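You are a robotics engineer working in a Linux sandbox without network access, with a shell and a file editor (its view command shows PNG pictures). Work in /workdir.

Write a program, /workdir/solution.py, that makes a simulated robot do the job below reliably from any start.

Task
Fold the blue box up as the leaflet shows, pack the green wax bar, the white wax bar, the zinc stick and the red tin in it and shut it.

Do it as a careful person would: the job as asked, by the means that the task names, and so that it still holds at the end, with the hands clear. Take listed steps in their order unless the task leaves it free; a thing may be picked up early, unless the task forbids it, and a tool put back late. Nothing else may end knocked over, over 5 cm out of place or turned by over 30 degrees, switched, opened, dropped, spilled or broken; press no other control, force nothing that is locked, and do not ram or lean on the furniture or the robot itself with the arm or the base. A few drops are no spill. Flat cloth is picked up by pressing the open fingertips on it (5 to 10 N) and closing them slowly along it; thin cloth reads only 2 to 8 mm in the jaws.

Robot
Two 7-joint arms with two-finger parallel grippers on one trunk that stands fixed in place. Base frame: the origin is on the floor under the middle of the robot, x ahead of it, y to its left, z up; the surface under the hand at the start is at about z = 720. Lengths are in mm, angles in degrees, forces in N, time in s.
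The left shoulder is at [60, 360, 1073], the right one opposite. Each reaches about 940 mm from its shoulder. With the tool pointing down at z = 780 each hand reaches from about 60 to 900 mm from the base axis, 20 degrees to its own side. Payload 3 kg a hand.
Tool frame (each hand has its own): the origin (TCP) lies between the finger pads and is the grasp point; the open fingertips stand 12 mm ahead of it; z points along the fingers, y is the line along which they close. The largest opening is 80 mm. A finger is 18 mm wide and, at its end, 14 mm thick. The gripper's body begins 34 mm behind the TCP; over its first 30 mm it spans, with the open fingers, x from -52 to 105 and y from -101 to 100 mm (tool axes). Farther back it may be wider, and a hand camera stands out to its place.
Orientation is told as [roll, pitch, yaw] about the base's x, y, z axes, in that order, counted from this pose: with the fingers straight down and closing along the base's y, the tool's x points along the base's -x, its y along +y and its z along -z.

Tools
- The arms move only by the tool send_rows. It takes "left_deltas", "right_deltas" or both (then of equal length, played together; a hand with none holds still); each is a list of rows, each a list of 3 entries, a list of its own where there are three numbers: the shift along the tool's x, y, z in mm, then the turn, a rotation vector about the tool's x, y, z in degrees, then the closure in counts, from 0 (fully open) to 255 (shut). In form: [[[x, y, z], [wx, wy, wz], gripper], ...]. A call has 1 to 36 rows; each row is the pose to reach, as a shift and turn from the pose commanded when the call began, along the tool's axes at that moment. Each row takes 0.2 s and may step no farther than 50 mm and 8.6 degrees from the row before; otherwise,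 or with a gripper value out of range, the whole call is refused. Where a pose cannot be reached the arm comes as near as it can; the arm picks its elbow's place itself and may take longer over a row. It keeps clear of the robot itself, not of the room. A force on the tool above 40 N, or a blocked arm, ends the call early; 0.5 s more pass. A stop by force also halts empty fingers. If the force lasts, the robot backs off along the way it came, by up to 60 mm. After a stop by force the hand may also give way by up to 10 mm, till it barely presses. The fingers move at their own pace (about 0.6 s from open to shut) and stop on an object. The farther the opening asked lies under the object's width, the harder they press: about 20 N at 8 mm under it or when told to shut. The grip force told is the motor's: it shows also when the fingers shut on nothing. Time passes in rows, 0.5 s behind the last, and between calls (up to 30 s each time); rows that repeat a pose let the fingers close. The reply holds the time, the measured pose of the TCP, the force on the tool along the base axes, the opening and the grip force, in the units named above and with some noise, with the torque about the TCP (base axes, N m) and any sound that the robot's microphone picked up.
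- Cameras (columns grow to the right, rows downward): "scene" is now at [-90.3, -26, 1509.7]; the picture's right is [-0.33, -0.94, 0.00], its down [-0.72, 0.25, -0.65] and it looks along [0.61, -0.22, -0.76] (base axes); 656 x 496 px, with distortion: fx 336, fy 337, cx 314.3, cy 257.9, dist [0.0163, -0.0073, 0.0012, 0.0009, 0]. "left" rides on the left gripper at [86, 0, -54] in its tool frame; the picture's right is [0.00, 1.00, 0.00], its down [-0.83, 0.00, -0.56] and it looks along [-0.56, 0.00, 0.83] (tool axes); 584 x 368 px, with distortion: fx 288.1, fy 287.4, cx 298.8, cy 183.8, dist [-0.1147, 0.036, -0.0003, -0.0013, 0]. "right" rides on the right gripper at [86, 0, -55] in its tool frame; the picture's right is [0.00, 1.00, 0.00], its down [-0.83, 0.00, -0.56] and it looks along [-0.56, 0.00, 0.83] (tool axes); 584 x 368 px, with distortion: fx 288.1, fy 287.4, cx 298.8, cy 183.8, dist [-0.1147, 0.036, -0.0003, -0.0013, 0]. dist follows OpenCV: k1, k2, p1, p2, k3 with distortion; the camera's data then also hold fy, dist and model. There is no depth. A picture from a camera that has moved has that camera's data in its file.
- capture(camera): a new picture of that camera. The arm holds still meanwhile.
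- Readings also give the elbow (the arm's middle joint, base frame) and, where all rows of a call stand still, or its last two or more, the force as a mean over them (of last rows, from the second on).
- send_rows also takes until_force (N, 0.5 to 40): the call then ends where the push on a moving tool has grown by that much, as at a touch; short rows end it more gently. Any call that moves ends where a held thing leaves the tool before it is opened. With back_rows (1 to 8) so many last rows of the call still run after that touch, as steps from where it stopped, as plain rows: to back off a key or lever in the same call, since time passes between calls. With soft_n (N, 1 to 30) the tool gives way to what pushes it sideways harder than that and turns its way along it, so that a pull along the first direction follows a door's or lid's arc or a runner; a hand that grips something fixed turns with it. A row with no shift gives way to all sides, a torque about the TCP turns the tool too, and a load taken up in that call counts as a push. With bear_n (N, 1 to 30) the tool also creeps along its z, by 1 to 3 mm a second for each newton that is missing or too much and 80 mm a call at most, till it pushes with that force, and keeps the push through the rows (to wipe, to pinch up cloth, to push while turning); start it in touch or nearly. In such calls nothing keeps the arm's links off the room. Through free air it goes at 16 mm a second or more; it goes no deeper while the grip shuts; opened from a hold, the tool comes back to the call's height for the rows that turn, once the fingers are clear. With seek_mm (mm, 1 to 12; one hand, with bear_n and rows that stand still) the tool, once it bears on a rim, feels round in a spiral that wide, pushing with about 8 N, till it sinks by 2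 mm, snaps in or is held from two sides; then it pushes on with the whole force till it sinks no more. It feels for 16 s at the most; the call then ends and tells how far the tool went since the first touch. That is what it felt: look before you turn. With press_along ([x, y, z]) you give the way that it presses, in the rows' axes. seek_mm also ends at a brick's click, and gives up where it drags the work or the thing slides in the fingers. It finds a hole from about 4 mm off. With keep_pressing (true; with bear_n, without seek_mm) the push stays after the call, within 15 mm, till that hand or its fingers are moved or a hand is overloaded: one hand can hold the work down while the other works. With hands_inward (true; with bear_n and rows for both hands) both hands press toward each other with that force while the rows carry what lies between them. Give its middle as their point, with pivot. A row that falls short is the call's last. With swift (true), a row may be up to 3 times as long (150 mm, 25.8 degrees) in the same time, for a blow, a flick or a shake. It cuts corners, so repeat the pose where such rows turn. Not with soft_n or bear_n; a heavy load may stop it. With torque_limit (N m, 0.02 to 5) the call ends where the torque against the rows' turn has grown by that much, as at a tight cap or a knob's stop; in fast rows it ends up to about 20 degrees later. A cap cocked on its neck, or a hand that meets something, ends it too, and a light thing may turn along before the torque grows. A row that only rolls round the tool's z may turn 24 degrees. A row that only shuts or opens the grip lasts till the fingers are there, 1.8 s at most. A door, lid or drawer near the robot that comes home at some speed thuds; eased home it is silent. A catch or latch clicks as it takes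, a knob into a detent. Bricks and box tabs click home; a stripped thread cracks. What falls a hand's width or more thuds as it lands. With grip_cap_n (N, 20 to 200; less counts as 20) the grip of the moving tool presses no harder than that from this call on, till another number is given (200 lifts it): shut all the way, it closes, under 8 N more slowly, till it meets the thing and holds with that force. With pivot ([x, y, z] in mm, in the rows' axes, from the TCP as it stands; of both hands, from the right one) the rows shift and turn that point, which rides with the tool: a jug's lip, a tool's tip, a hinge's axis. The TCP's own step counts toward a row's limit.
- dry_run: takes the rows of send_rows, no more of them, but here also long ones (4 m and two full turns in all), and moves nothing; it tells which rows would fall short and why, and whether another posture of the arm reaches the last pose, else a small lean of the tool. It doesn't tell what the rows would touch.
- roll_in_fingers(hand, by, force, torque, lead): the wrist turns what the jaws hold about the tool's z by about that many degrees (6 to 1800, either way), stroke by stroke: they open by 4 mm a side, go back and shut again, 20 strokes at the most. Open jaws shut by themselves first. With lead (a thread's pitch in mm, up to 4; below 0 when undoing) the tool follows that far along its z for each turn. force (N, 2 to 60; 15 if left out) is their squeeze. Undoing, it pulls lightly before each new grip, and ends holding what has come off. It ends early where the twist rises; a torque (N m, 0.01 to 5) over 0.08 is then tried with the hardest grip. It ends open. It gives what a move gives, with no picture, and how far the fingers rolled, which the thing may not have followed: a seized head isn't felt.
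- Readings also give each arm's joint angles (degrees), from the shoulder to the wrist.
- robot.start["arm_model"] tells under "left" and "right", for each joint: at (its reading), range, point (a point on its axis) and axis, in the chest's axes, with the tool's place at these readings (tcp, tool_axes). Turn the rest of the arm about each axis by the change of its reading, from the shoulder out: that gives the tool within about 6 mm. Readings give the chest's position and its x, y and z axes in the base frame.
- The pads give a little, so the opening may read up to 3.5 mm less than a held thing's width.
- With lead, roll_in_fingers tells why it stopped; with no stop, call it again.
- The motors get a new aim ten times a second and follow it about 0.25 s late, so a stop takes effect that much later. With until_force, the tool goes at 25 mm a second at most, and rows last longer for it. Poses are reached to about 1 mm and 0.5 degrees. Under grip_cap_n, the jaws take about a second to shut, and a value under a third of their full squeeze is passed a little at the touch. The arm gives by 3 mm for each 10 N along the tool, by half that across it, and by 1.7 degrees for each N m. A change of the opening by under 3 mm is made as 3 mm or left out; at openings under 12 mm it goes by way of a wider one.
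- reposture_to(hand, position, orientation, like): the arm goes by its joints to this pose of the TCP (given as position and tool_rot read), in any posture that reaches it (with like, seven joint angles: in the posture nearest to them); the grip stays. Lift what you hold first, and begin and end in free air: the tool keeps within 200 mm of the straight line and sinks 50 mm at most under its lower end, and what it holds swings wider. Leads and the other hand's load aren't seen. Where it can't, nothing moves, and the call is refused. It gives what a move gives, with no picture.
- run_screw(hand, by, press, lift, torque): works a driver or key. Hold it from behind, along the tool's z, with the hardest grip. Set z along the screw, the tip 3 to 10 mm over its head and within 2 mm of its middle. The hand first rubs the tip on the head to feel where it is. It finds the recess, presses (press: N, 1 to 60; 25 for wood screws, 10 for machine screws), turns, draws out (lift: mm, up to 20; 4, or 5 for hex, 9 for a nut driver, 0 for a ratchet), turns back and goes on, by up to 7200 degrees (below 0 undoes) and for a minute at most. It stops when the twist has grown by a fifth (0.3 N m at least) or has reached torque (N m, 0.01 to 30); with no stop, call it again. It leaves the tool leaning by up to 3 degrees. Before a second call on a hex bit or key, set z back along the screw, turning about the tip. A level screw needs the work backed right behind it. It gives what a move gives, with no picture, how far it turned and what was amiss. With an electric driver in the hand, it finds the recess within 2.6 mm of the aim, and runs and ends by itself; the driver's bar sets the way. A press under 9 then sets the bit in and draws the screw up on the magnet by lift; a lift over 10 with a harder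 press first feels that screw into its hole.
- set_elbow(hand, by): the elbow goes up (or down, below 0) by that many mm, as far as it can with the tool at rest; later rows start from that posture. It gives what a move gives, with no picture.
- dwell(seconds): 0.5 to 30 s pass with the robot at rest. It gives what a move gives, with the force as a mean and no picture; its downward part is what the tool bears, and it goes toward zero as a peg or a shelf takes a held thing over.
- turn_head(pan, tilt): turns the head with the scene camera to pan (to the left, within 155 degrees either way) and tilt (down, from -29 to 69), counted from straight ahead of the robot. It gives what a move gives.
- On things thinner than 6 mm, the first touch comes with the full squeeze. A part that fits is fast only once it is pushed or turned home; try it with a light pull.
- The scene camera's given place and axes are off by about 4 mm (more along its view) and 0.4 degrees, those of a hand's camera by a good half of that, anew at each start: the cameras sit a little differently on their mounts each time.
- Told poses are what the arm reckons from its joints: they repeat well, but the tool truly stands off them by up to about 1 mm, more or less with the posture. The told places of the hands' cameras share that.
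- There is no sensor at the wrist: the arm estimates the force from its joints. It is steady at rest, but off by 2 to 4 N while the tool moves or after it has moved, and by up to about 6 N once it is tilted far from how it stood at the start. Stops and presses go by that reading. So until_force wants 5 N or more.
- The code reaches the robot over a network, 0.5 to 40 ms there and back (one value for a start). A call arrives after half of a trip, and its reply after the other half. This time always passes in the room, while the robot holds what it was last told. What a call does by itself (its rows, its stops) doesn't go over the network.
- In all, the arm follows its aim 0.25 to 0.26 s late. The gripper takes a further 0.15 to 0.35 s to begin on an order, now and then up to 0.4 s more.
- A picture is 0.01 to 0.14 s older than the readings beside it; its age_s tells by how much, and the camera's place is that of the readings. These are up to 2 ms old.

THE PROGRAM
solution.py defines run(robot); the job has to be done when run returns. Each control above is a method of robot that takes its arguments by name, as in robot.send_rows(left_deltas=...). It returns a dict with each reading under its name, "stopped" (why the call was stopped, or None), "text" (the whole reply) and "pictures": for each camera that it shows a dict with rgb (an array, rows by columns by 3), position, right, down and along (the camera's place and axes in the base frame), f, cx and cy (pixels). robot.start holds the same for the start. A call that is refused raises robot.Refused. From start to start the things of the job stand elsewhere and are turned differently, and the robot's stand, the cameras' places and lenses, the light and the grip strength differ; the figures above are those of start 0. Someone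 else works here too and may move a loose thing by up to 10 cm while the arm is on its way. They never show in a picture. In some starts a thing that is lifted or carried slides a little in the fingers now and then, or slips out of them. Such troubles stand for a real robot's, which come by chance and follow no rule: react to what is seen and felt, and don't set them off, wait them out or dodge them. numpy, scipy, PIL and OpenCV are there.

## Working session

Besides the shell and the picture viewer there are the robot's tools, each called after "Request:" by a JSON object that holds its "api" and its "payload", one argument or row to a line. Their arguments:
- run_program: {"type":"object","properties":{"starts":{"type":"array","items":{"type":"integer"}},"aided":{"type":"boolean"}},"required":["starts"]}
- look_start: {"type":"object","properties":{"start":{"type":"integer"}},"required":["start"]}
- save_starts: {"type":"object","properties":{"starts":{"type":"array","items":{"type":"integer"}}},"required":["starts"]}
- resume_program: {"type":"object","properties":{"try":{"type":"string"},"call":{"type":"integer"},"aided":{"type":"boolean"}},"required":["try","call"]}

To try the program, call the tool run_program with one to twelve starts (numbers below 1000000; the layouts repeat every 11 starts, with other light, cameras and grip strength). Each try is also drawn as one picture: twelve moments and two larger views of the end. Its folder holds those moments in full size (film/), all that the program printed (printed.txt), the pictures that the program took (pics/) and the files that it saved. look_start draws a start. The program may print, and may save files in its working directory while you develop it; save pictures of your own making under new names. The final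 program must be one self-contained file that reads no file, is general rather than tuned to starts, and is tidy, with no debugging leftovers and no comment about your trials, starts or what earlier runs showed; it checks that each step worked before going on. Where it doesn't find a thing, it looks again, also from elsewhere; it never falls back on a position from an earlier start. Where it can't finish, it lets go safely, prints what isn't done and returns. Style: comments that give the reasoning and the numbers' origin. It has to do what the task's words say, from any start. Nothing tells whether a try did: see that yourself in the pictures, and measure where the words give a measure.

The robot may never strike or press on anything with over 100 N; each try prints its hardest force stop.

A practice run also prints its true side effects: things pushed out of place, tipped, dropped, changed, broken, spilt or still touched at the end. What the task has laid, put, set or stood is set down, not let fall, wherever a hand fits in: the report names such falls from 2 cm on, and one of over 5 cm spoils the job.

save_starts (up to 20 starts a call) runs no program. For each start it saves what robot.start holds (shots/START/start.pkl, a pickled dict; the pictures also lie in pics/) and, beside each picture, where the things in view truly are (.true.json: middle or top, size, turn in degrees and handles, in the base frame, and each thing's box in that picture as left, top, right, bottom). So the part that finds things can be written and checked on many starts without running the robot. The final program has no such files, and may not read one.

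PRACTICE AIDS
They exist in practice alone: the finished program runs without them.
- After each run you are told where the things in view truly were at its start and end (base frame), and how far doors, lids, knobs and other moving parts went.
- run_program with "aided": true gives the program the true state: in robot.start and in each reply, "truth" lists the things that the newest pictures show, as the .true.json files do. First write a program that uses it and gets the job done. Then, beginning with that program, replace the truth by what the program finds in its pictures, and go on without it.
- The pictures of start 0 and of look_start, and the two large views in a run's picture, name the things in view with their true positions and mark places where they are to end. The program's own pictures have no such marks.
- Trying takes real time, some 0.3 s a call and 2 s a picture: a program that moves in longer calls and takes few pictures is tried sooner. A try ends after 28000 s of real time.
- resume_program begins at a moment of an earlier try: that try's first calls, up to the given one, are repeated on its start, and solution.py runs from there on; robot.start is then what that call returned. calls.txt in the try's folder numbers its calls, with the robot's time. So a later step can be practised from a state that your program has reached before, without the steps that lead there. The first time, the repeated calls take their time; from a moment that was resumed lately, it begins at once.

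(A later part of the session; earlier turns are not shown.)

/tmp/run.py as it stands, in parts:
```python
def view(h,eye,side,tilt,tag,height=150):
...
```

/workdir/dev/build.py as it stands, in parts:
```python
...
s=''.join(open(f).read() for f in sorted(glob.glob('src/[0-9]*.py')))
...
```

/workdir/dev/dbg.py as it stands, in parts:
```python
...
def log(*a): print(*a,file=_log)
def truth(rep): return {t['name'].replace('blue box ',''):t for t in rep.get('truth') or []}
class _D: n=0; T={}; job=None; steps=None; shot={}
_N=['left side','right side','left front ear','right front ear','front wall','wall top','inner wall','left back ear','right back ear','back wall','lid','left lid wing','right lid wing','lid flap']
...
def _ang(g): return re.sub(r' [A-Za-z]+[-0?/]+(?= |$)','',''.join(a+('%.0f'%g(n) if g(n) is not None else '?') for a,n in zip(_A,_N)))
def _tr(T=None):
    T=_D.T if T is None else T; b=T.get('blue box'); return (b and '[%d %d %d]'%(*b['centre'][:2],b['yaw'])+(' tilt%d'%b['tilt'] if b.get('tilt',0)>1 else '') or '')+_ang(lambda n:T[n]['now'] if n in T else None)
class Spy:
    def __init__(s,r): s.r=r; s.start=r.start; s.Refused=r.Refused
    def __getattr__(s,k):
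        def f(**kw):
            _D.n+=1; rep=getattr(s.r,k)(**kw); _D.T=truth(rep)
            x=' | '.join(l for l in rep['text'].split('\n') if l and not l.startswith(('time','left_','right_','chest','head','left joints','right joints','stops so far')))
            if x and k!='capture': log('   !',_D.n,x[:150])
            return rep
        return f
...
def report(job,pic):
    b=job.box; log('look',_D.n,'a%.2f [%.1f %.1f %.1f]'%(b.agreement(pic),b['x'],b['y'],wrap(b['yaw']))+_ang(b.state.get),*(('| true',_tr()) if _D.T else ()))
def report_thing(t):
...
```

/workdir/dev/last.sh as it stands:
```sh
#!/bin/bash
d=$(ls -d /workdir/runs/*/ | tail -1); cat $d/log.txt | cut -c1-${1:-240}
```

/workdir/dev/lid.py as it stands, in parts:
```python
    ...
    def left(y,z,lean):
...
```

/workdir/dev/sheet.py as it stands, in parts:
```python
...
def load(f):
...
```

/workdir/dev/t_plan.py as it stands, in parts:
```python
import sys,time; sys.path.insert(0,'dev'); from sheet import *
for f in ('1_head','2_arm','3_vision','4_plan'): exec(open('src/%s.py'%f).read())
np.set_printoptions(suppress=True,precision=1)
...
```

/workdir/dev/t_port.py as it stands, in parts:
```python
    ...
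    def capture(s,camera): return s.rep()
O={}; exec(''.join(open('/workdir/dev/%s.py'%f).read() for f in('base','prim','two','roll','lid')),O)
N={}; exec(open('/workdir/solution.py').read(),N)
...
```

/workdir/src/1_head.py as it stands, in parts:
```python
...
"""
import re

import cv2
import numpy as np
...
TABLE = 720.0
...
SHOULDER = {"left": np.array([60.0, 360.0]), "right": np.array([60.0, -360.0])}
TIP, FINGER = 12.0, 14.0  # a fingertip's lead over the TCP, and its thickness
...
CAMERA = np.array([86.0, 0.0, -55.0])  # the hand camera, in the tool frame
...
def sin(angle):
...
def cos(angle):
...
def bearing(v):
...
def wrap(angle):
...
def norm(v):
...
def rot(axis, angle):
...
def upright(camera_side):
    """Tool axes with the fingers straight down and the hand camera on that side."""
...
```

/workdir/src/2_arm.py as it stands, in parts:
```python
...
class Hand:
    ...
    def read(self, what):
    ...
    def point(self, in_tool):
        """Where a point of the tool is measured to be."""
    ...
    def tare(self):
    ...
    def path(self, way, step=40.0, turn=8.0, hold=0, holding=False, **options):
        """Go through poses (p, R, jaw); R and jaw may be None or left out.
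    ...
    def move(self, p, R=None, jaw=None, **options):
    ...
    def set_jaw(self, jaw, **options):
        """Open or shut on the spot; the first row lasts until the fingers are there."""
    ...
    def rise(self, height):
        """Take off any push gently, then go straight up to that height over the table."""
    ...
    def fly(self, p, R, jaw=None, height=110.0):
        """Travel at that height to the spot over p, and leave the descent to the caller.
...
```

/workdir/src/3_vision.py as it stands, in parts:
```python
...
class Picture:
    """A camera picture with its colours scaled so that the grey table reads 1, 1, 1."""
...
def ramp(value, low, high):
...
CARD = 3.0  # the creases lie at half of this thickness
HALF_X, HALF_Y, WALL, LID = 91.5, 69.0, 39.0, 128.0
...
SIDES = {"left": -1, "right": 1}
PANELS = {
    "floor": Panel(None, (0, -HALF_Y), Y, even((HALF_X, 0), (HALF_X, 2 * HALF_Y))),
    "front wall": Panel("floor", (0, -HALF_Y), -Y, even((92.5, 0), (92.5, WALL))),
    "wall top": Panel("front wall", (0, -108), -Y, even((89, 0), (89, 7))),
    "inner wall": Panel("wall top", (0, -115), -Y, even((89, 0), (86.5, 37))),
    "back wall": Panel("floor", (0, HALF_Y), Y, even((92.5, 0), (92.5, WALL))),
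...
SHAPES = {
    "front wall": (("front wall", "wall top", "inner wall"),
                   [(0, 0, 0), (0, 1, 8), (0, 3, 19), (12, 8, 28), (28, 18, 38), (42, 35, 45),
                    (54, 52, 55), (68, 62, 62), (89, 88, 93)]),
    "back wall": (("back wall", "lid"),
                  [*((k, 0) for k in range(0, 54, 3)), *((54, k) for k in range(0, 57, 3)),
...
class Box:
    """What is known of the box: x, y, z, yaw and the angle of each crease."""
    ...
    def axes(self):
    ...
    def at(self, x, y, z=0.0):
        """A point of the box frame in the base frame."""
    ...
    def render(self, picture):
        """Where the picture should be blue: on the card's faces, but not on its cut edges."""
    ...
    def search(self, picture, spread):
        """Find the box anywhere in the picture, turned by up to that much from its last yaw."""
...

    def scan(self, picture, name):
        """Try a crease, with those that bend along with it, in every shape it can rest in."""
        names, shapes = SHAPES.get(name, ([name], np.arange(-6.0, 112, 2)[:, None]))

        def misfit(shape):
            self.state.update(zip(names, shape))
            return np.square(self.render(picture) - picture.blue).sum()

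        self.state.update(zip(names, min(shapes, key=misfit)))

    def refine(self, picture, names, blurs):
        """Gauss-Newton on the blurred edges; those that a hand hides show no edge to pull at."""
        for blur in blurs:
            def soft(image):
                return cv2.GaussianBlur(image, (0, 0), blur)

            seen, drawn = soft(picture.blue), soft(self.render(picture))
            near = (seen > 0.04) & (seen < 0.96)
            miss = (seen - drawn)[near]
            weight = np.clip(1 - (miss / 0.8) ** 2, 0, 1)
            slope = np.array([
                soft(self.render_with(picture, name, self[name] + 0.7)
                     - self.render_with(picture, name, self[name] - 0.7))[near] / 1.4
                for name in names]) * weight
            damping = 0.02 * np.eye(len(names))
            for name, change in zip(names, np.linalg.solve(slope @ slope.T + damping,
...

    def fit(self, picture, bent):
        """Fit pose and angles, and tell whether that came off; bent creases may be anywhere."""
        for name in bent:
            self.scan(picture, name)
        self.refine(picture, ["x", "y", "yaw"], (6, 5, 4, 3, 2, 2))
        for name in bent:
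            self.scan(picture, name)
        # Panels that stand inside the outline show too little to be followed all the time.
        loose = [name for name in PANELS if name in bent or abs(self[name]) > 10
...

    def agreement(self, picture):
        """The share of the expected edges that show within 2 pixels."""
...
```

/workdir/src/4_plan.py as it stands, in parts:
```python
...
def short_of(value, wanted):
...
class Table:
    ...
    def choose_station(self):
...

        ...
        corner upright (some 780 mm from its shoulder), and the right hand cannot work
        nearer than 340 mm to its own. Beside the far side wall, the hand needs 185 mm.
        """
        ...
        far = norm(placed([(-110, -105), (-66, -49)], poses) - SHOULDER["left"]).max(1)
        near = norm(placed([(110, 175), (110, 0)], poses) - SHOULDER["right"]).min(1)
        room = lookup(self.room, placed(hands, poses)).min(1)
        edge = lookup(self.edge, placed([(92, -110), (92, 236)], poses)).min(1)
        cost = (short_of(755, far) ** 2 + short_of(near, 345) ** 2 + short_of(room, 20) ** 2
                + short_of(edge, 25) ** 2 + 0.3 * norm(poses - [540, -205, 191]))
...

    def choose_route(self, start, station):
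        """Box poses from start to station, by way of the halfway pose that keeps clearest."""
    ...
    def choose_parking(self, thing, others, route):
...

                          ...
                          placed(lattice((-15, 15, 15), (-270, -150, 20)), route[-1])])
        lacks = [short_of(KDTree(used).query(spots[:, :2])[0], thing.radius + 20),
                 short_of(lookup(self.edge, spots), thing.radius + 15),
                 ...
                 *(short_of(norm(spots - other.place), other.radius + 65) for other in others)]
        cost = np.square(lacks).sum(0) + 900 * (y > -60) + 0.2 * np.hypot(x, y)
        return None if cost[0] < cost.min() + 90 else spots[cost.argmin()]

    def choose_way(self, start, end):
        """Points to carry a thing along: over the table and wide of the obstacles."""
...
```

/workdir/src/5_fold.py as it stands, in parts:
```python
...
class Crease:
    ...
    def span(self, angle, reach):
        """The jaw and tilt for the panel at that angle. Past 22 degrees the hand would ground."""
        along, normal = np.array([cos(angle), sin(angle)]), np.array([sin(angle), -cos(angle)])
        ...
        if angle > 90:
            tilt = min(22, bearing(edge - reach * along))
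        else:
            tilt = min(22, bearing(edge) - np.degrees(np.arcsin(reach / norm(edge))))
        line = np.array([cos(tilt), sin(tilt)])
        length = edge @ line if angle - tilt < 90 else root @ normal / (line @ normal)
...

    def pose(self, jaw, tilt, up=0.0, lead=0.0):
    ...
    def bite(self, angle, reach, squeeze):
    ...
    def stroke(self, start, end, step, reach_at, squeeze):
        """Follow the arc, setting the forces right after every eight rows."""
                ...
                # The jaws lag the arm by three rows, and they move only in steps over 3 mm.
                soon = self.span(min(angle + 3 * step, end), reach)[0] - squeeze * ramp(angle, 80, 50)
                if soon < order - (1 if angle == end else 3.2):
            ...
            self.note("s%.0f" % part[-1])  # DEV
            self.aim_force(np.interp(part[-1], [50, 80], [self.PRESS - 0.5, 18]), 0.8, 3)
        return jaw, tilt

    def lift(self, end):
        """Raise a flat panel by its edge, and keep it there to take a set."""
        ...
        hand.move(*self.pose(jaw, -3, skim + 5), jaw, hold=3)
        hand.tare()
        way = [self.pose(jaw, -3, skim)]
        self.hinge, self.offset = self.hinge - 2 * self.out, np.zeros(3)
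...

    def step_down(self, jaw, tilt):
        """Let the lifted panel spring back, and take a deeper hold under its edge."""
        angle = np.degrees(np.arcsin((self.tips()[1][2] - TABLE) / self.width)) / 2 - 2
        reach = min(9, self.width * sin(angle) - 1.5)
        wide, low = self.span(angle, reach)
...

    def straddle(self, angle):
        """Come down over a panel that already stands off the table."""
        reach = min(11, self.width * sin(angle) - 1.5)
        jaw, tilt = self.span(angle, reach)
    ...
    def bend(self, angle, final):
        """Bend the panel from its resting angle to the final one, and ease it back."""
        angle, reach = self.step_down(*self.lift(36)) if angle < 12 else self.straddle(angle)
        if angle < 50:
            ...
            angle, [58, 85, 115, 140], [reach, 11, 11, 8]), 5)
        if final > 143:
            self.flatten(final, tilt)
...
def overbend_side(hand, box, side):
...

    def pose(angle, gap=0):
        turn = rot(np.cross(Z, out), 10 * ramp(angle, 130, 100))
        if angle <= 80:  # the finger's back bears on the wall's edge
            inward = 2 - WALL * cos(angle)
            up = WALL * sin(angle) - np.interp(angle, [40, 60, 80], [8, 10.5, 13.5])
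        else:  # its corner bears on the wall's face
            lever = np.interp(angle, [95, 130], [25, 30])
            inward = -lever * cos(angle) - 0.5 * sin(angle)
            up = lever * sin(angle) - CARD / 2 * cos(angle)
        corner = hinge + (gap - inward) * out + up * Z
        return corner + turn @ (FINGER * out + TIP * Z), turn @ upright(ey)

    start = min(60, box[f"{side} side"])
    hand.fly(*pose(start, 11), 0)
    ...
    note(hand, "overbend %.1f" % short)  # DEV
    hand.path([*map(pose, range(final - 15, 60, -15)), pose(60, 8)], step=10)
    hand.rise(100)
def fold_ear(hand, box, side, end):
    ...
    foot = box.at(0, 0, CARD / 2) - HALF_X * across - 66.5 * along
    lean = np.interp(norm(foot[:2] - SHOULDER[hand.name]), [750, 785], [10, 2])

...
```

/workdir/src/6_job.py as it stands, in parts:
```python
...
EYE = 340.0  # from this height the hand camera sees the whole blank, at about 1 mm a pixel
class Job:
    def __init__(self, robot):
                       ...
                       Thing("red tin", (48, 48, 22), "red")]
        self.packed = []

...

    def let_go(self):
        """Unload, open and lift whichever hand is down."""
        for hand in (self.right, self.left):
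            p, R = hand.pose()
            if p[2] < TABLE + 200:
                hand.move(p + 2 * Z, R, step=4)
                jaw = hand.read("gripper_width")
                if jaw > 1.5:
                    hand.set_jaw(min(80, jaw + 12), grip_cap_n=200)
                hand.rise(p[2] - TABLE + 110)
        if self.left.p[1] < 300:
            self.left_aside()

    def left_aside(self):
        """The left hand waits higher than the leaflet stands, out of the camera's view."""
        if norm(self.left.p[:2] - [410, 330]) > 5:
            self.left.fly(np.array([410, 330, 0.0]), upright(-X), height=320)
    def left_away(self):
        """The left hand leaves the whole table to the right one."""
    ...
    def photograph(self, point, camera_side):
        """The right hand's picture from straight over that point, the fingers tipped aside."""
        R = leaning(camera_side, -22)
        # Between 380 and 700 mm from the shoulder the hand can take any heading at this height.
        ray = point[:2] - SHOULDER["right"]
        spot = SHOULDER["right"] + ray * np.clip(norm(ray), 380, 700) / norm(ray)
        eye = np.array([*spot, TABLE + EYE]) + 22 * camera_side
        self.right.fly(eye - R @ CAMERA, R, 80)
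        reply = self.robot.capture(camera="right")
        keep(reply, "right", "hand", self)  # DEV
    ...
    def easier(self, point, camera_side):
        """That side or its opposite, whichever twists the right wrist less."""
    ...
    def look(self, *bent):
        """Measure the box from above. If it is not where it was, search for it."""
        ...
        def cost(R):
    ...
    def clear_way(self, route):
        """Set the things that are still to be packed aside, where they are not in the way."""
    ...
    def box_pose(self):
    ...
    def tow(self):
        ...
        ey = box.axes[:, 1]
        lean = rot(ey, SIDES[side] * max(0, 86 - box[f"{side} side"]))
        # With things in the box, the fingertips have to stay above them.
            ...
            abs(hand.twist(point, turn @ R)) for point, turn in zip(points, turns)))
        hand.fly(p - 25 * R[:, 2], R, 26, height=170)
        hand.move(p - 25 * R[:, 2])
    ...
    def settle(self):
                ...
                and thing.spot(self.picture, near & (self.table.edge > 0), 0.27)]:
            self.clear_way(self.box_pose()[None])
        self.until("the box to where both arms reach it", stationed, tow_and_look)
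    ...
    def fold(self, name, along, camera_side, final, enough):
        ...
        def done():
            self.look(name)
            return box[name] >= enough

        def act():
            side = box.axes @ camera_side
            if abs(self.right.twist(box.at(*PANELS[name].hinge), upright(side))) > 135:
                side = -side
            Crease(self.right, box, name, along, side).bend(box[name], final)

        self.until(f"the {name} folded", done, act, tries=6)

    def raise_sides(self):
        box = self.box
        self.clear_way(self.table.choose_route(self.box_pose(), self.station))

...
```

```bash
cd /workdir; cut -c1-170 runs/069_start7/log.txt | grep -v '^  File\|^    [a-z]* = \|^    self\|\^\^' | tr -s ' ' | awk '/^ s[0-9]/{n++; if(n%2)next} {print}'
```

```text
##### find the box and the things call 0 t0
station [ 550. -200. 194.] bias [-0.3 2.3 0.1] head error [-4.7 0.6 0. ]
##### raise the sides call 8 t18
thing 10 green 0.67 [509. -56.] err [ 1. -0.] 0 z 732.0
== the green wax bar out of the way t21
grip 46.8 20.4
set green wax bar short 0.2 46.8
thing 24 green 0.65 [547. 110.5] err [ 1. -0.5] 0 z 732.0
thing 26 white 0.58 [599.2 4.4] err [ 0.2 -1.6] -0 z 732.0
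== the white wax bar out of the way t45
grip 46.8 20.1
set white wax bar short 0.2 46.8
thing 40 white 0.58 [635.6 19.7] err [-0.4 -1.3] 1 z 732.0
thing 42 zinc 0.65 [ 559.8 -485. ] err [-1.2 -1. ] 0 z 733.0
== the zinc stick out of the way t73
grip 26.0 20.1
set zinc stick short 0.1 26.0
thing 56 zinc 0.65 [420.1 91.1] err [ 0.1 -1.9] -0 z 733.0
thing 58 red t 0.32 [ 761. -464.1] err [-1. -1.1] -0 z 731.0
== the red tin out of the way t106
grip 46.2 20.1
set red tin short 0.0 46.2
thing 72 red t 0.33 [429. -24.3] err [-1. -1.3] -0 z 731.0
look 74 a0.91 [627.1 -284.6 -90.9] S0/-1 | true [628 -283 -91]
== the right side folded t135
 bear 81 (-50.0 2.4) (39.0 0.0) w75.0/75 g0 F 1 1 27 [629 -281 -91]
 bite 82 (-45.3 2.7) (37.8 0.3) w69.2/63 g18 F 6 -0 26 [629 -281 -91]
 s25 84 (-45.4 0.4) (34.3 16.3) w67.2/63 g11 F 10 0 25 [629 -281 -91] S0/25
 bear 90 (-45.3 2.4) (42.6 0.1) w74.0/72 g1 F 1 2 25 [626 -279 -91] S0/15
 bite 91 (-43.6 3.0) (36.8 0.9) w66.4/59 g19 F 3 2 26 [627 -279 -91] S0/15
 s38 92 (-41.8 0.5) (32.7 14.5) w61.8/59 g9 F 4 3 27 [627 -279 -91] S0/38
 s90 94 (-39.8 0.7) (5.8 19.2) w35.2/34 g0 F 4 -1 19 [626 -279 -91] S0/94
look 103 a0.94 [626.4 -273.7 -91.3] S0/67 | true [627 -272 -91] S0/66
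== the box to where both arms reach it t204
look 115 a0.95 [549.3 -199.2 -166.0] S0/67 | true [550 -198 -166] S0/66
look 117 a0.97 [549.7 -199.2 -166.1] S-2/66 | true [550 -198 -166] S0/66
== the left side folded t231
 bear 123 (-50.0 2.6) (39.2 0.2) w75.2/75 g1 F -3 0 26 [548 -199 -166] S0/66
 bite 124 (-49.7 2.7) (37.8 0.3) w73.6/63 g19 F 1 1 25 [548 -199 -166] S0/66
 s13 125 (-49.6 1.3) (37.0 8.4) w72.8/63 g20 F 0 2 28 [548 -199 -166] S13/66
 s36 127 (-48.9 1.0) (29.8 24.0) w68.0/63 g16 F 2 -3 26 [548 -199 -166] S38/66
 bear 133 (-49.7 2.4) (41.8 1.3) w77.6/77 g1 F -2 1 26 [539 -202 -165] S18/66
 ! 134 stopped in row 2 (right hand): the force on the tool passed its limit at 50 N (the readings are from after the stop); the commanded pose is now the me
MISHAP stopped in row 2 (right hand): the force on the tool passed its limit at 50 N (the readings are from after the stop); the commanded pose is now the measured one | 
look 139 a0.63 [540.8 -202.7 -166.3] S52/76 | true [536 -203 -165] S18/66
== the left side folded t278
 bear 145 (-50.0 0.1) (34.9 19.2) w73.0/73 g0 F -2 1 25 [536 -203 -165] S18/66
 s122 147 (-46.2 0.5) (-8.5 16.0) w26.8/29 g0 F 4 0 20 [539 -202 -165] S18/66
look 155 a0.74 [534.5 -203.8 -164.6] S35/80 | true [534 -203 -165] S18/65
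== the left side folded t310
 bear 161 (-50.0 1.5) (43.2 10.3) w79.6/78 g0 F -2 1 24 [534 -203 -165] S18/65
 bite 162 (-53.4 1.4) (33.1 10.8) w73.0/61 g17 F -0 0 25 [534 -203 -165] S20/65
 s90 164 (-45.9 2.1) (10.4 26.9) w47.6/44 g14 F 10 -0 23 [521 -208 -164] S46/65
 ! 165 stopped in row 3 (right hand): the force on the tool passed its limit at 40 N (the readings are from after the stop); the commanded pose is now the me
MISHAP stopped in row 3 (right hand): the force on the tool passed its limit at 40 N (the readings are from after the stop); the commanded pose is now the measured one | 
look 171 a0.32 [532.8 -207.2 -162.8] S88/80 | true [507 -213 -163] S24/65
look 173 a0.75 [507.2 -213.7 -162.8] S31/80 | true [507 -213 -163] S24/65
== the left side folded t337
 bear 177 (-50.0 1.7) (43.8 7.8) w80.0/79 g0 F -3 1 24 [507 -213 -163] S24/65
 bite 178 (-47.6 1.8) (34.1 8.2) w68.0/62 g18 F -1 1 28 [507 -213 -163] S26/65
 s58 180 (-45.8 1.0) (23.3 23.8) w58.8/58 g6 F 4 1 25 [507 -213 -163] S56/65
 ! 181 stopped in row 10 (right hand): the force on the tool passed its limit at 50 N (the readings are from after the stop); the commanded pose is now the m
MISHAP stopped in row 10 (right hand): the force on the tool passed its limit at 50 N (the readings are from after the stop); the commanded pose is now the measured one |
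look 187 a0.41 [500.5 -219.9 -165.1] S77/82 | true [486 -223 -161] S43/65
look 189 a0.91 [484.9 -223.8 -160.6] S39/67 | true [486 -223 -161] S43/65
== the left side folded t362
 bear 195 (-50.0 1.2) (40.1 12.3) w76.8/77 g0 F -2 -1 27 [486 -223 -161] S43/65
 bite 196 (-43.4 1.0) (32.0 10.5) w62.0/60 g4 F -9 -0 25 [487 -222 -161] S52/65
 s90 198 (-40.3 0.4) (3.8 18.9) w33.8/34 g0 F 1 -1 24 [489 -222 -161] S112/65
look 207 a0.99 [483.5 -224.4 -160.5] S81/65 | true [484 -223 -161] S80/65 FE-1/? BE-1/-0
thing 211 white 0.58 [635.6 19.8] err [-0.4 -1.2] 0 z 732.0
thing 213 red t 0.34 [429.4 -24.1] err [-0.6 -1.1] -0 z 731.0
== the red tin out of the way t407
grip 46.4 20.8
set red tin short 0.2 46.4
thing 227 red t 0.34 [473.4 -15.5] err [-0.6 -0.5] -0 z 731.0
== the box to where both arms reach it t432
thing 229 white 0.58 [635.8 19.2] err [-0.2 -1.8] 0 z 732.0
== the white wax bar out of the way t434
grip 46.8 20.4
set white wax bar short 0.0 46.8
thing 243 white 0.60 [464.5 182.1] err [ 0.5 -0.9] -0 z 732.0
thing 245 red t 0.34 [473.4 -15.9] err [-0.6 -0.9] -0 z 731.0
== the red tin out of the way t463
grip 46.4 20.7
set red tin short -0.1 46.4
thing 259 red t 0.34 [662.8 56.2] err [-0.2 -1.8] -0 z 731.0
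 ! 262 right hand out of reach, approached as far as the arm can: row 1 (row 1: the arm can't take that pose from this posture; short by 26.0 mm and 0.0 degr
 ! 265 right hand out of reach, approached as far as the arm can: row 1 (row 1: the arm would meet the robot's body; short by 18.0 mm and 0.0 degrees)
MISHAP a pose is out of the right arm's reach | line [' line 194', ' in rise\n self.move(np.array([*self.p[:2]']
 ! 268 right hand out of reach, approached as far as the arm can: row 1 (row 1: the arm would meet the robot's body; short by 36.0 mm and 0.0 degrees)
Traceback (most recent call last):
<run_path>.Mishap: a pose is out of the right arm's reach

During handling of the above exception, another exception occurred:

Traceback (most recent call last):
<run_path>.Mishap: a pose is out of the right arm's reach

During handling of the above exception, another exception occurred:

Traceback (most recent call last):
<run_path>.Mishap: a pose is out of the right arm's reach

 ! 271 right hand out of reach, approached as far as the arm can: row 1 (row 1: the arm would meet the robot's body; short by 36.0 mm and 0.0 degrees)
```

```bash
cd /workdir
cat > /tmp/x.py <<'E'
def run(robot):
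    j=Job(robot); j.left_away(); h=j.right
    for cam,nm in((X,'+x'),(-Y,'-y'),(-X,'-x')):
        for y in(-220,-300,-400):
            out=[]
            h.fly(np.array([450,y,0.]),upright(cam),80,height=100)
            for z,t in((20,0),(20,10),(110,0),(110,10),(260,0)):
                R=rot(Y,-t)@upright(cam); w=Rotation.from_matrix(h.R.T@R).as_rotvec(degrees=True).tolist()
                r=robot.dry_run(right_deltas=[[(h.R.T@([450-10*k,y,720+z]-h.p)).tolist(),w,0] for k in range(1,26)])
                m=re.search(r'row (\d+): ([^;]*)',r['text']); out.append('%d%s'%(np.hypot(390-10*int(m[1])+10,y+360),m[2][-5:]) if m else r['text'][:200])
            log(nm,y,out)
E
python3 dev/build.py extra=/tmp/x.py
```

```text
1678 lines
```

Request:
{"api": "run_program", "payload": {
  "starts": [7],
  "aided": true
}}

```text
start 7: the program ran to its end; ended at 27 s after 56 calls; force stops 0; side effects: none; picture: runs/070_start7/film.png
truly, at the start (base frame, mm): blue box middle [628.0, -283.0, 721.0], turned -91.0 degrees; green wax bar middle [508.0, -56.0, 732.0], turned -62.0 degrees; blue box inside top [629.0, -283.0, 723.0], turned -91.0 degrees; white wax bar middle [599.0, 6.0, 732.0], turned 4.0 degrees; zinc stick middle [561.0, -484.0, 733.0], turned 80.0 degrees; red tin middle [762.0, -463.0, 731.0], turned 30.0 degrees; blue box left side middle [630.0, -172.0, 721.0], turned to 0.0 degrees (shut 90.0, open 0.0); blue box left front ear middle [540.0, -171.0, 721.0], turned to 0.0 degrees (shut 90.0, open 0.0); blue box left back ear middle [718.0, -174.0, 721.0], turned to 0.0 degrees (shut 90.0, open 0.0); blue box right front ear middle [536.0, -393.0, 721.0], turned to 0.0 degrees (shut 90.0, open 0.0); blue box inner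 wall middle [494.0, -281.0, 721.0], turned to 0.0 degrees (shut 90.0, open 0.0); blue box left lid wing middle [804.0, -185.0, 721.0], turned to 0.0 degrees (shut 90.0, open 0.0); blue box wall top middle [516.0, -281.0, 721.0], turned to -0.0 degrees (shut 90.0, open 0.0); blue box front wall middle [539.0, -282.0, 721.0], turned to -0.0 degrees (shut 90.0, open 0.0); blue box right side middle [626.0, -394.0, 721.0], turned to 0.0 degrees (shut 90.0, open 0.0); blue box back wall middle [716.0, -285.0, 721.0], turned to -0.0 degrees (shut 90.0, open 0.0)
truly, at the end (base frame, mm): blue box middle [628.0, -283.0, 721.0], turned -91.0 degrees; green wax bar middle [508.0, -56.0, 732.0], turned -62.0 degrees; blue box inside top [629.0, -283.0, 723.0], turned -91.0 degrees; white wax bar middle [599.0, 6.0, 732.0], turned 4.0 degrees; zinc stick middle [561.0, -484.0, 733.0], turned 80.0 degrees; red tin middle [762.0, -463.0, 731.0], turned 30.0 degrees; blue box right front ear middle [536.0, -393.0, 721.0], turned to 0.0 degrees (shut 90.0, open 0.0); blue box inner wall middle [494.0, -281.0, 721.0], turned to 0.0 degrees (shut 90.0, open 0.0); blue box wall top middle [516.0, -281.0, 721.0], turned to -0.0 degrees (shut 90.0, open 0.0); blue box front wall middle [539.0, -282.0, 721.0], turned to -0.0 degrees (shut 90.0, open 0.0); blue box right side middle [626.0, -394.0, 721.0], turned to 0.0 degrees (shut 90.0, open 0.0); blue box left front ear middle [540.0, -171.0, 721.0], turned to 0.0 degrees (shut 90.0, open 0.0); blue box right back ear middle [714.0, -396.0, 721.0], turned to 0.0 degrees (shut 90.0, open 0.0); blue box left side middle [630.0, -172.0, 721.0], turned to 0.0 degrees (shut 90.0, open 0.0); blue box back wall middle [716.0, -285.0,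 721.0], turned to -0.0 degrees (shut 90.0, open 0.0); blue box left back ear middle [718.0, -174.0, 721.0], turned to 0.0 degrees (shut 90.0, open 0.0)
truly, parts that move: blue box left side turns from 90 (shut) to 0 (open) degrees: 0 at the start, 0 to 0 on the way, 0 at the end; blue box left front ear turns from 90 (shut) to 0 (open) degrees: 0 at the start, 0 to 0 on the way, 0 at the end; blue box left back ear turns from 90 (shut) to 0 (open) degrees: 0 at the start, 0 to 0 on the way, 0 at the end; blue box right front ear turns from 90 (shut) to 0 (open) degrees: 0 at the start, 0 to 0 on the way, 0 at the end; blue box inner wall turns from 90 (shut) to 0 (open) degrees: 0 at the start, 0 to 0 on the way, 0 at the end; blue box left lid wing turns from 90 (shut) to 0 (open) degrees: 0 at the start, 0 to 0 on the way, 0 at the end; blue box wall top turns from 90 (shut) to 0 (open) degrees: -0 at the start, -0 to -0 on the way, -0 at the end; blue box front wall turns from 90 (shut) to 0 (open) degrees: -0 at the start, -0 to -0 on the way, -0 at the end
```

```bash
cd /workdir; dev/last.sh 300
```

```text
+x -220 ['every row is in reach', 'every row is in reach', '252lder)', '269lder)', '228lder)']
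+x -300 ['161 body', '170 body', '266lder)', '276 body', '237lder)']
+x -400 ['155 body', '164 body', '292lder)', '322 body', '223lder)']
-y -220 ['212 body', '220 body', '252lder)', '269lder)', '228lder)']
-y -300 ['199 body', '218 body', '257lder)', '276 body', '228lder)']
-y -400 ['203 body', '213 body', '253lder)', '263lder)', '223lder)']
-x -220 ['every row is in reach', '228 body', '252lder)', '269lder)', '228 body']
-x -300 ['208 body', '218 body', '257lder)', '237lder)', '228lder)']
-x -400 ['213 body', '213 body', '253lder)', '263lder)', '223lder)']
```

```bash
cd /workdir
python3 - <<'E'
import sys; sys.path.insert(0,'dev'); from ed import *
span(3,'    def scan(','    def refine(','''    def scan(self, pictures, name):
        """Try a crease in every shape it can rest in; tell which pixels that can change."""
        names, shapes = SHAPES.get(name, ([name], np.arange(-6.0, 112, 2)[:, None]))
        misfits, images = [], []
        for shape in shapes:
            self.state.update(zip(names, shape))
            drawn = [self.render(picture) for picture in pictures]
            misfits.append(sum(np.square(d - p.blue).sum() for d, p in zip(drawn, pictures)))
            images.append(drawn[0])
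        self.state.update(zip(names, shapes[np.argmin(misfits)]))
        return cv2.dilate(np.ptp(images, axis=0), np.ones((15, 15))) > 0.5

''')
sub(3,"def refine(self, picture, names, blurs):","def refine(self, picture, names, blurs, trusted=True):","near = (seen > 0.04) & (seen < 0.96)","near = (seen > 0.04) & (seen < 0.96) & trusted",
'''        for name in bent:
            self.scan(picture, name)
        self.refine(picture, ["x", "y", "yaw"], (6, 5, 4, 3, 2, 2))
        for name in bent:
            self.scan(picture, name)
''','''        unsure = np.any([self.scan([picture], name) for name in bent], axis=0)
        self.refine(picture, ["x", "y", "yaw"], (8, 8, 6, 4, 3, 2, 2), ~unsure)
        for name in bent:
            self.scan([picture], name)
''',"> 0.62","> 0.7")
sub(4,"[(110, 175), (110, 0)]","[(100, 175), (135, 95), (130, 35)]","short_of(near, 345)","short_of(near, 310)","nearer than 340 mm","nearer than 280 mm",
"""        cost = np.square(lacks).sum(0) + 900 * (y > -60) + 0.2 * np.hypot(x, y)
        return None if cost[0] < cost.min() + 90 else spots[cost.argmin()]""","""        cost = np.square(lacks).sum(0) + 900 * (y > -60)
        if np.sqrt(cost[0]) < np.sqrt(cost.min()) + 12:
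            return None
        return spots[(cost + 0.1 * np.hypot(x, y)).argmin()]""","thing.radius + 20),","thing.radius + 25),")
sub(5,'''at that angle. Past 22 degrees the hand would ground."""''','''at that angle."""''',
'''            tilt = min(22, bearing(edge - reach * along))
        else:
            tilt = min(22, bearing(edge) - np.degrees(np.arcsin(reach / norm(edge))))
''','''            tilt = bearing(edge - reach * along)
        else:
            tilt = bearing(edge) - np.degrees(np.arcsin(reach / norm(edge)))
        tilt = min(tilt, np.interp(angle, [88, 120], [29, 22]))  # or the hand's body would ground
''',"squeeze * ramp(angle, 80, 50)","squeeze * ramp(angle, 60, 40)","np.interp(part[-1], [50, 80], [self.PRESS - 0.5, 18])","np.interp(part[-1], [60, 85], [self.PRESS - 1, 18])",
"reach = min(9, self.width * sin(angle) - 1.5)","reach = self.width * sin(angle) - 1","reach = min(11, self.width * sin(angle) - 1.5)","reach = min(12, self.width * sin(angle) - 1)")
span(5,"        angle, reach = self.step_down(","        if final > 143",'''        angle, reach = self.step_down(*self.lift(40)) if angle < 12 else self.straddle(angle)

        def reach_at(a):
            # Until the panel stands steeply, its edge cannot slide up the pad, and would
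            # wedge. So the pad first rises a little faster than the edge does.
            low = reach - 3.5 * ramp(angle, 75, 45)
            return np.interp(a, [np.clip(angle, 42, 75), 78, 100, 115, 140], [reach, low, 11, 11, 8])

        if angle < 55:
            self.bite(angle, reach, np.interp(angle, [25, 45], [8, 3]))
        if angle < 75:
            self.stroke(angle, 84, 3, reach_at, 4)
        _, tilt = self.stroke(angle if angle >= 75 else 84, min(final, 143), 4.1, reach_at, 0)
''')
span(5,"    def pose(angle, gap=0):\n        turn = rot(np.cross(Z, out)","    hand.tare()\n    for part",'''    def pose(angle, gap=0):
        if angle <= 80:  # the finger's back bears on the wall's edge
            inward, up = 2 - WALL * cos(angle), WALL * sin(angle) - np.interp(angle, [60, 80], [10, 13])
        else:  # its corner bears on the wall's face
            lever = np.interp(angle, [95, 130], [25, 30])
            inward = -lever * cos(angle) - 0.5 * sin(angle)
            up = lever * sin(angle) - CARD / 2 * cos(angle)
        return hinge + (gap - inward + FINGER) * out + (up + TIP) * Z, upright(ey)

    start = min(75, box[f"{side} side"])
    hand.fly(*pose(start, 9), 0)
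    hand.move(*pose(start, 9), hold=1)
''')
sub(5,"range(final - 15, 60, -15)), pose(60, 8)]","range(final - 15, 70, -15)), pose(70, 6)]",
"lean = np.interp(norm(foot[:2] - SHOULDER[hand.name]), [750, 785], [10, 2])","# The wrist leans outward where the arm's reach allows, so that only the fingertip touches.\n    lean = np.interp(norm(foot[:2] - SHOULDER[hand.name]), [345, 380, 750, 785], [2, 10, 10, 2])")
sub(6,"lean = rot(ey, SIDES[side] * max(0, 86 - box[f\"{side} side\"]))","""spare = ramp(norm(box.at(SIDES[side] * HALF_X, 0)[:2] - SHOULDER["right"]), 330, 400)
        lean = rot(ey, SIDES[side] * np.clip(86 - box[f"{side} side"], 0, 10 * spare))""",
"hand.fly(p - 25 * R[:, 2], R, 26, height=170)","hand.fly(p - 25 * R[:, 2], R, 26 + 0.7 * max(0, 86 - box[f\"{side} side\"]), height=170)",
"self.clear_way(self.box_pose()[None])","self.clear_way(self.table.choose_route(self.box_pose(), self.station))",
"""            self.look(name)
            return box[name] >= enough
""","""            self.look(name)
            if name in self.touched and box[name] < 52:
                # A low edge swings along the line of sight; a second view settles its angle.
                first, known = self.picture, dict(box.state)
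                aside = min((box.at(0, 50) + k * 170 * box.axes @ PANELS[name].out for k in (1, -1)),
                            key=lambda p: abs(norm(p[:2] - SHOULDER["right"]) - 540))
                second = self.photograph(aside, self.easier(aside, box.axes[:, 0]))
                box.refine(second, ["x", "y"], (2, 1, 1), ~box.scan([second], name))
                second.eye[:2] += known["x"] - box["x"], known["y"] - box["y"]
                box.state, self.picture = known, first
                box.scan([first, second], name)
                report(self, second)  # DEV
            return box[name] >= enough
""","""            side = box.axes @ camera_side
""","""            self.touched.add(name)
            side = box.axes @ camera_side
""","self.packed = []","self.packed, self.touched = [], set()",
"""        # Between 380 and 700 mm from the shoulder the hand can take any heading at this height.
        ray = point[:2] - SHOULDER["right"]
        spot = SHOULDER["right"] + ray * np.clip(norm(ray), 380, 700) / norm(ray)
        eye = np.array([*spot, TABLE + EYE]) + 22 * camera_side
        self.right.fly(eye - R @ CAMERA, R, 80)
""","""        p = [*point[:2], TABLE + EYE] + 22 * camera_side - R @ CAMERA
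        ray = p[:2] - SHOULDER["right"]
        p[:2] = SHOULDER["right"] + ray * np.clip(norm(ray), 370, 700) / norm(ray)  # within reach
        self.right.fly(p, R, 80)
""")
span(6,"    def let_go(","    def left_aside(",'''    def let_go(self):
        """Unload, open and lift whichever hand is down."""
        for hand in (self.right, self.left):
            for _ in range(3):
                p, R = hand.pose()
                jaw = hand.read("gripper_width")
                if p[2] > TABLE + 165:
                    break
                with suppress(Mishap):
                    hand.move(p + 2 * Z, R, step=4)
                    hand.set_jaw(min(80, jaw + 12) if jaw > 1.5 else 0, grip_cap_n=200)
                    hand.rise(170)
        if self.left.p[1] < 300:
            self.left_aside()

''')
sub(1,"import re\n","import re\nfrom contextlib import suppress\n")
E
cat > dev/t_fit.py <<'E'
import sys,time,re; sys.path.insert(0,'/workdir/dev'); from sheet import *
for f in ('1_head','3_vision'): exec(open('/workdir/src/%s.py'%f).read())
src=open('/workdir/dev/dbg.py').read(); exec(src[src.index('class _D'):src.index('class Spy')])
def get(run,n):
    d=load(glob.glob('/workdir/runs/%s*/d%03d_*.pkl'%(run,n))[0]); b=Box(); b.state.update(d['state']); return d,Picture(d['pic'],d['bias']),b
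def show(d,P,b): print('a%.2f [%.1f %.1f %.1f]'%(b.agreement(P),b['x'],b['y'],wrap(b['yaw']))+_ang(b.state.get),'| true',_tr(d['truth']))
def over(d,P,b,k=2):
    im=cv2.resize(d['pic']['rgb'],None,fx=k,fy=k,interpolation=cv2.INTER_CUBIC); m=np.uint8(cv2.resize(b.render(P),None,fx=k,fy=k)>.5); im[cv2.morphologyEx(m,cv2.MORPH_GRADIENT,np.ones((2,2)))>0]=255,0,0; return im
E
python3 - <<'E'
exec(open('dev/t_fit.py').read())
for n in (139,155,171,173,187,189,207):
    d,P,b=get('069',n); t=time.time(); b.fit(P,['left side']); print('%.1fs'%(time.time()-t),end=' '); show(d,P,b)
E
python3 dev/build.py from=069:115; python3 dev/t_port.py >/dev/null
cat > dev/v.sh <<'E'
#!/bin/bash
# v.sh RUN [grep -v pattern] [width]
d=$(ls -d /workdir/runs/${1:-}*/ | tail -1); cut -c1-${3:-150} $d/log.txt | sed '/^Traceback/,/^$/{/Error\|GiveUp\|Mishap:/!d}' | tr -s ' ' | grep -v "${2:-^$}"
E
chmod +x dev/v.sh
```

```text
0.7s a0.91 [535.1 -203.8 -164.7] S13/66 | true [536 -203 -165] S18/66
0.6s a0.91 [533.8 -203.9 -164.5] S17/66 | true [534 -203 -165] S18/65
0.6s a0.77 [506.9 -214.1 -162.7] S25/71 | true [507 -213 -163] S24/65
0.6s a0.89 [506.0 -214.4 -162.4] S23/68 | true [507 -213 -163] S24/65
0.6s a0.80 [485.0 -223.6 -160.6] S43/74 | true [486 -223 -161] S43/65
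0.6s a0.89 [483.8 -224.4 -160.4] S31/69 | true [486 -223 -161] S43/65
0.6s a1.00 [483.5 -224.4 -160.5] S81/65 | true [484 -223 -161] S80/65 FE-1/? BE-1/-0
runs/069_start7
1691 lines
```

Request:
{"api": "resume_program", "payload": {
  "try": "069_start7",
  "call": 115,
  "aided": true
}}

```text
start 7: the program ran to its end; ended at 639 s after 216 calls; force stops 0; side effects: none; picture: runs/071_start7/film.png
truly, at the start (base frame, mm): blue box middle [628.0, -283.0, 721.0], turned -91.0 degrees; green wax bar middle [508.0, -56.0, 732.0], turned -62.0 degrees; blue box inside top [629.0, -283.0, 723.0], turned -91.0 degrees; white wax bar middle [599.0, 6.0, 732.0], turned 4.0 degrees; zinc stick middle [561.0, -484.0, 733.0], turned 80.0 degrees; red tin middle [762.0, -463.0, 731.0], turned 30.0 degrees; blue box left side middle [630.0, -172.0, 721.0], turned to 0.0 degrees (shut 90.0, open 0.0); blue box left front ear middle [540.0, -171.0, 721.0], turned to 0.0 degrees (shut 90.0, open 0.0); blue box left back ear middle [718.0, -174.0, 721.0], turned to 0.0 degrees (shut 90.0, open 0.0); blue box right front ear middle [536.0, -393.0, 721.0], turned to 0.0 degrees (shut 90.0, open 0.0); blue box inner wall middle [494.0, -281.0, 721.0], turned to 0.0 degrees (shut 90.0, open 0.0); blue box left lid wing middle [804.0, -185.0, 721.0], turned to 0.0 degrees (shut 90.0, open 0.0); blue box wall top middle [516.0, -281.0, 721.0], turned to -0.0 degrees (shut 90.0, open 0.0); blue box front wall middle [539.0, -282.0, 721.0], turned to -0.0 degrees (shut 90.0, open 0.0); blue box right side middle [626.0, -394.0, 721.0], turned to 0.0 degrees (shut 90.0, open 0.0); blue box back wall middle [716.0, -285.0, 721.0], turned to -0.0 degrees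 (shut 90.0, open 0.0)
truly, at the end (base frame, mm): blue box middle [549.0, -205.0, 723.0], turned -165.0 degrees; green wax bar middle [546.0, 111.0, 732.0], turned -52.0 degrees; blue box inside top [549.0, -206.0, 725.0], turned -165.0 degrees; white wax bar middle [636.0, 21.0, 732.0], turned 3.0 degrees; zinc stick middle [420.0, 93.0, 733.0], turned 177.0 degrees; red tin middle [430.0, -23.0, 731.0], turned 81.0 degrees; blue box left back ear middle [673.0, -261.0, 739.0], turned to -22.0 degrees (shut 90.0, open 0.0); blue box left side middle [643.0, -180.0, 743.0], turned to 71.6 degrees (shut 90.0, open 0.0); blue box wall top middle [532.0, -141.0, 764.0], turned to 80.0 degrees (shut 90.0, open 0.0); blue box back wall middle [572.0, -290.0, 722.0], turned to 0.4 degrees (shut 90.0, open 0.0); blue box inner wall middle [533.0, -145.0, 745.0], turned to 98.8 degrees (shut 90.0, open 0.0); blue box front wall middle [531.0, -138.0, 744.0], turned to 89.3 degrees (shut 90.0, open 0.0); blue box left lid wing middle [692.0, -347.0, 723.0], turned to 0.1 degrees (shut 90.0, open 0.0); blue box lid middle [593.0, -371.0, 722.0], turned to 0.2 degrees (shut 90.0, open 0.0); blue box right back ear middle [478.0, -314.0, 741.0], turned to -13.1 degrees (shut 90.0, open 0.0); blue box left front ear middle [633.0, -93.0, 740.0], turned to -32.8 degrees (shut 90.0, open 0.0)
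truly, parts that move: blue box left side turns from 90 (shut) to 0 (open) degrees: 0 at the start, 0 to 154.9 on the way, 71.6 at the end; blue box left front ear turns from 90 (shut) to 0 (open) degrees: 0 at the start, -52.1 to 0.1 on the way, -32.8 at the end; blue box left back ear turns from 90 (shut) to 0 (open) degrees: 0 at the start, -52.6 to 0.1 on the way, -22 at the end; blue box right front ear turns from 90 (shut) to 0 (open) degrees: 0 at the start, -29.1 to 152 on the way, 89.5 at the end; blue box inner wall turns from 90 (shut) to 0 (open) degrees: 0 at the start, -0.1 to 101.5 on the way, 98.8 at the end; blue box left lid wing turns from 90 (shut) to 0 (open) degrees: 0 at the start, 0 to 0.1 on the way, 0.1 at the end; blue box wall top turns from 90 (shut) to 0 (open) degrees: -0 at the start, -0 to 98.4 on the way, 80 at the end; blue box front wall turns from 90 (shut) to 0 (open) degrees: -0 at the start, -0 to 90.7 on the way, 89.3 at the end
Stopped: the box does not look as it should. Not done: roll the front wall over; fold the back ears in; fold the wings, the flap and the back wall; pack the four things; shut the lid.
```

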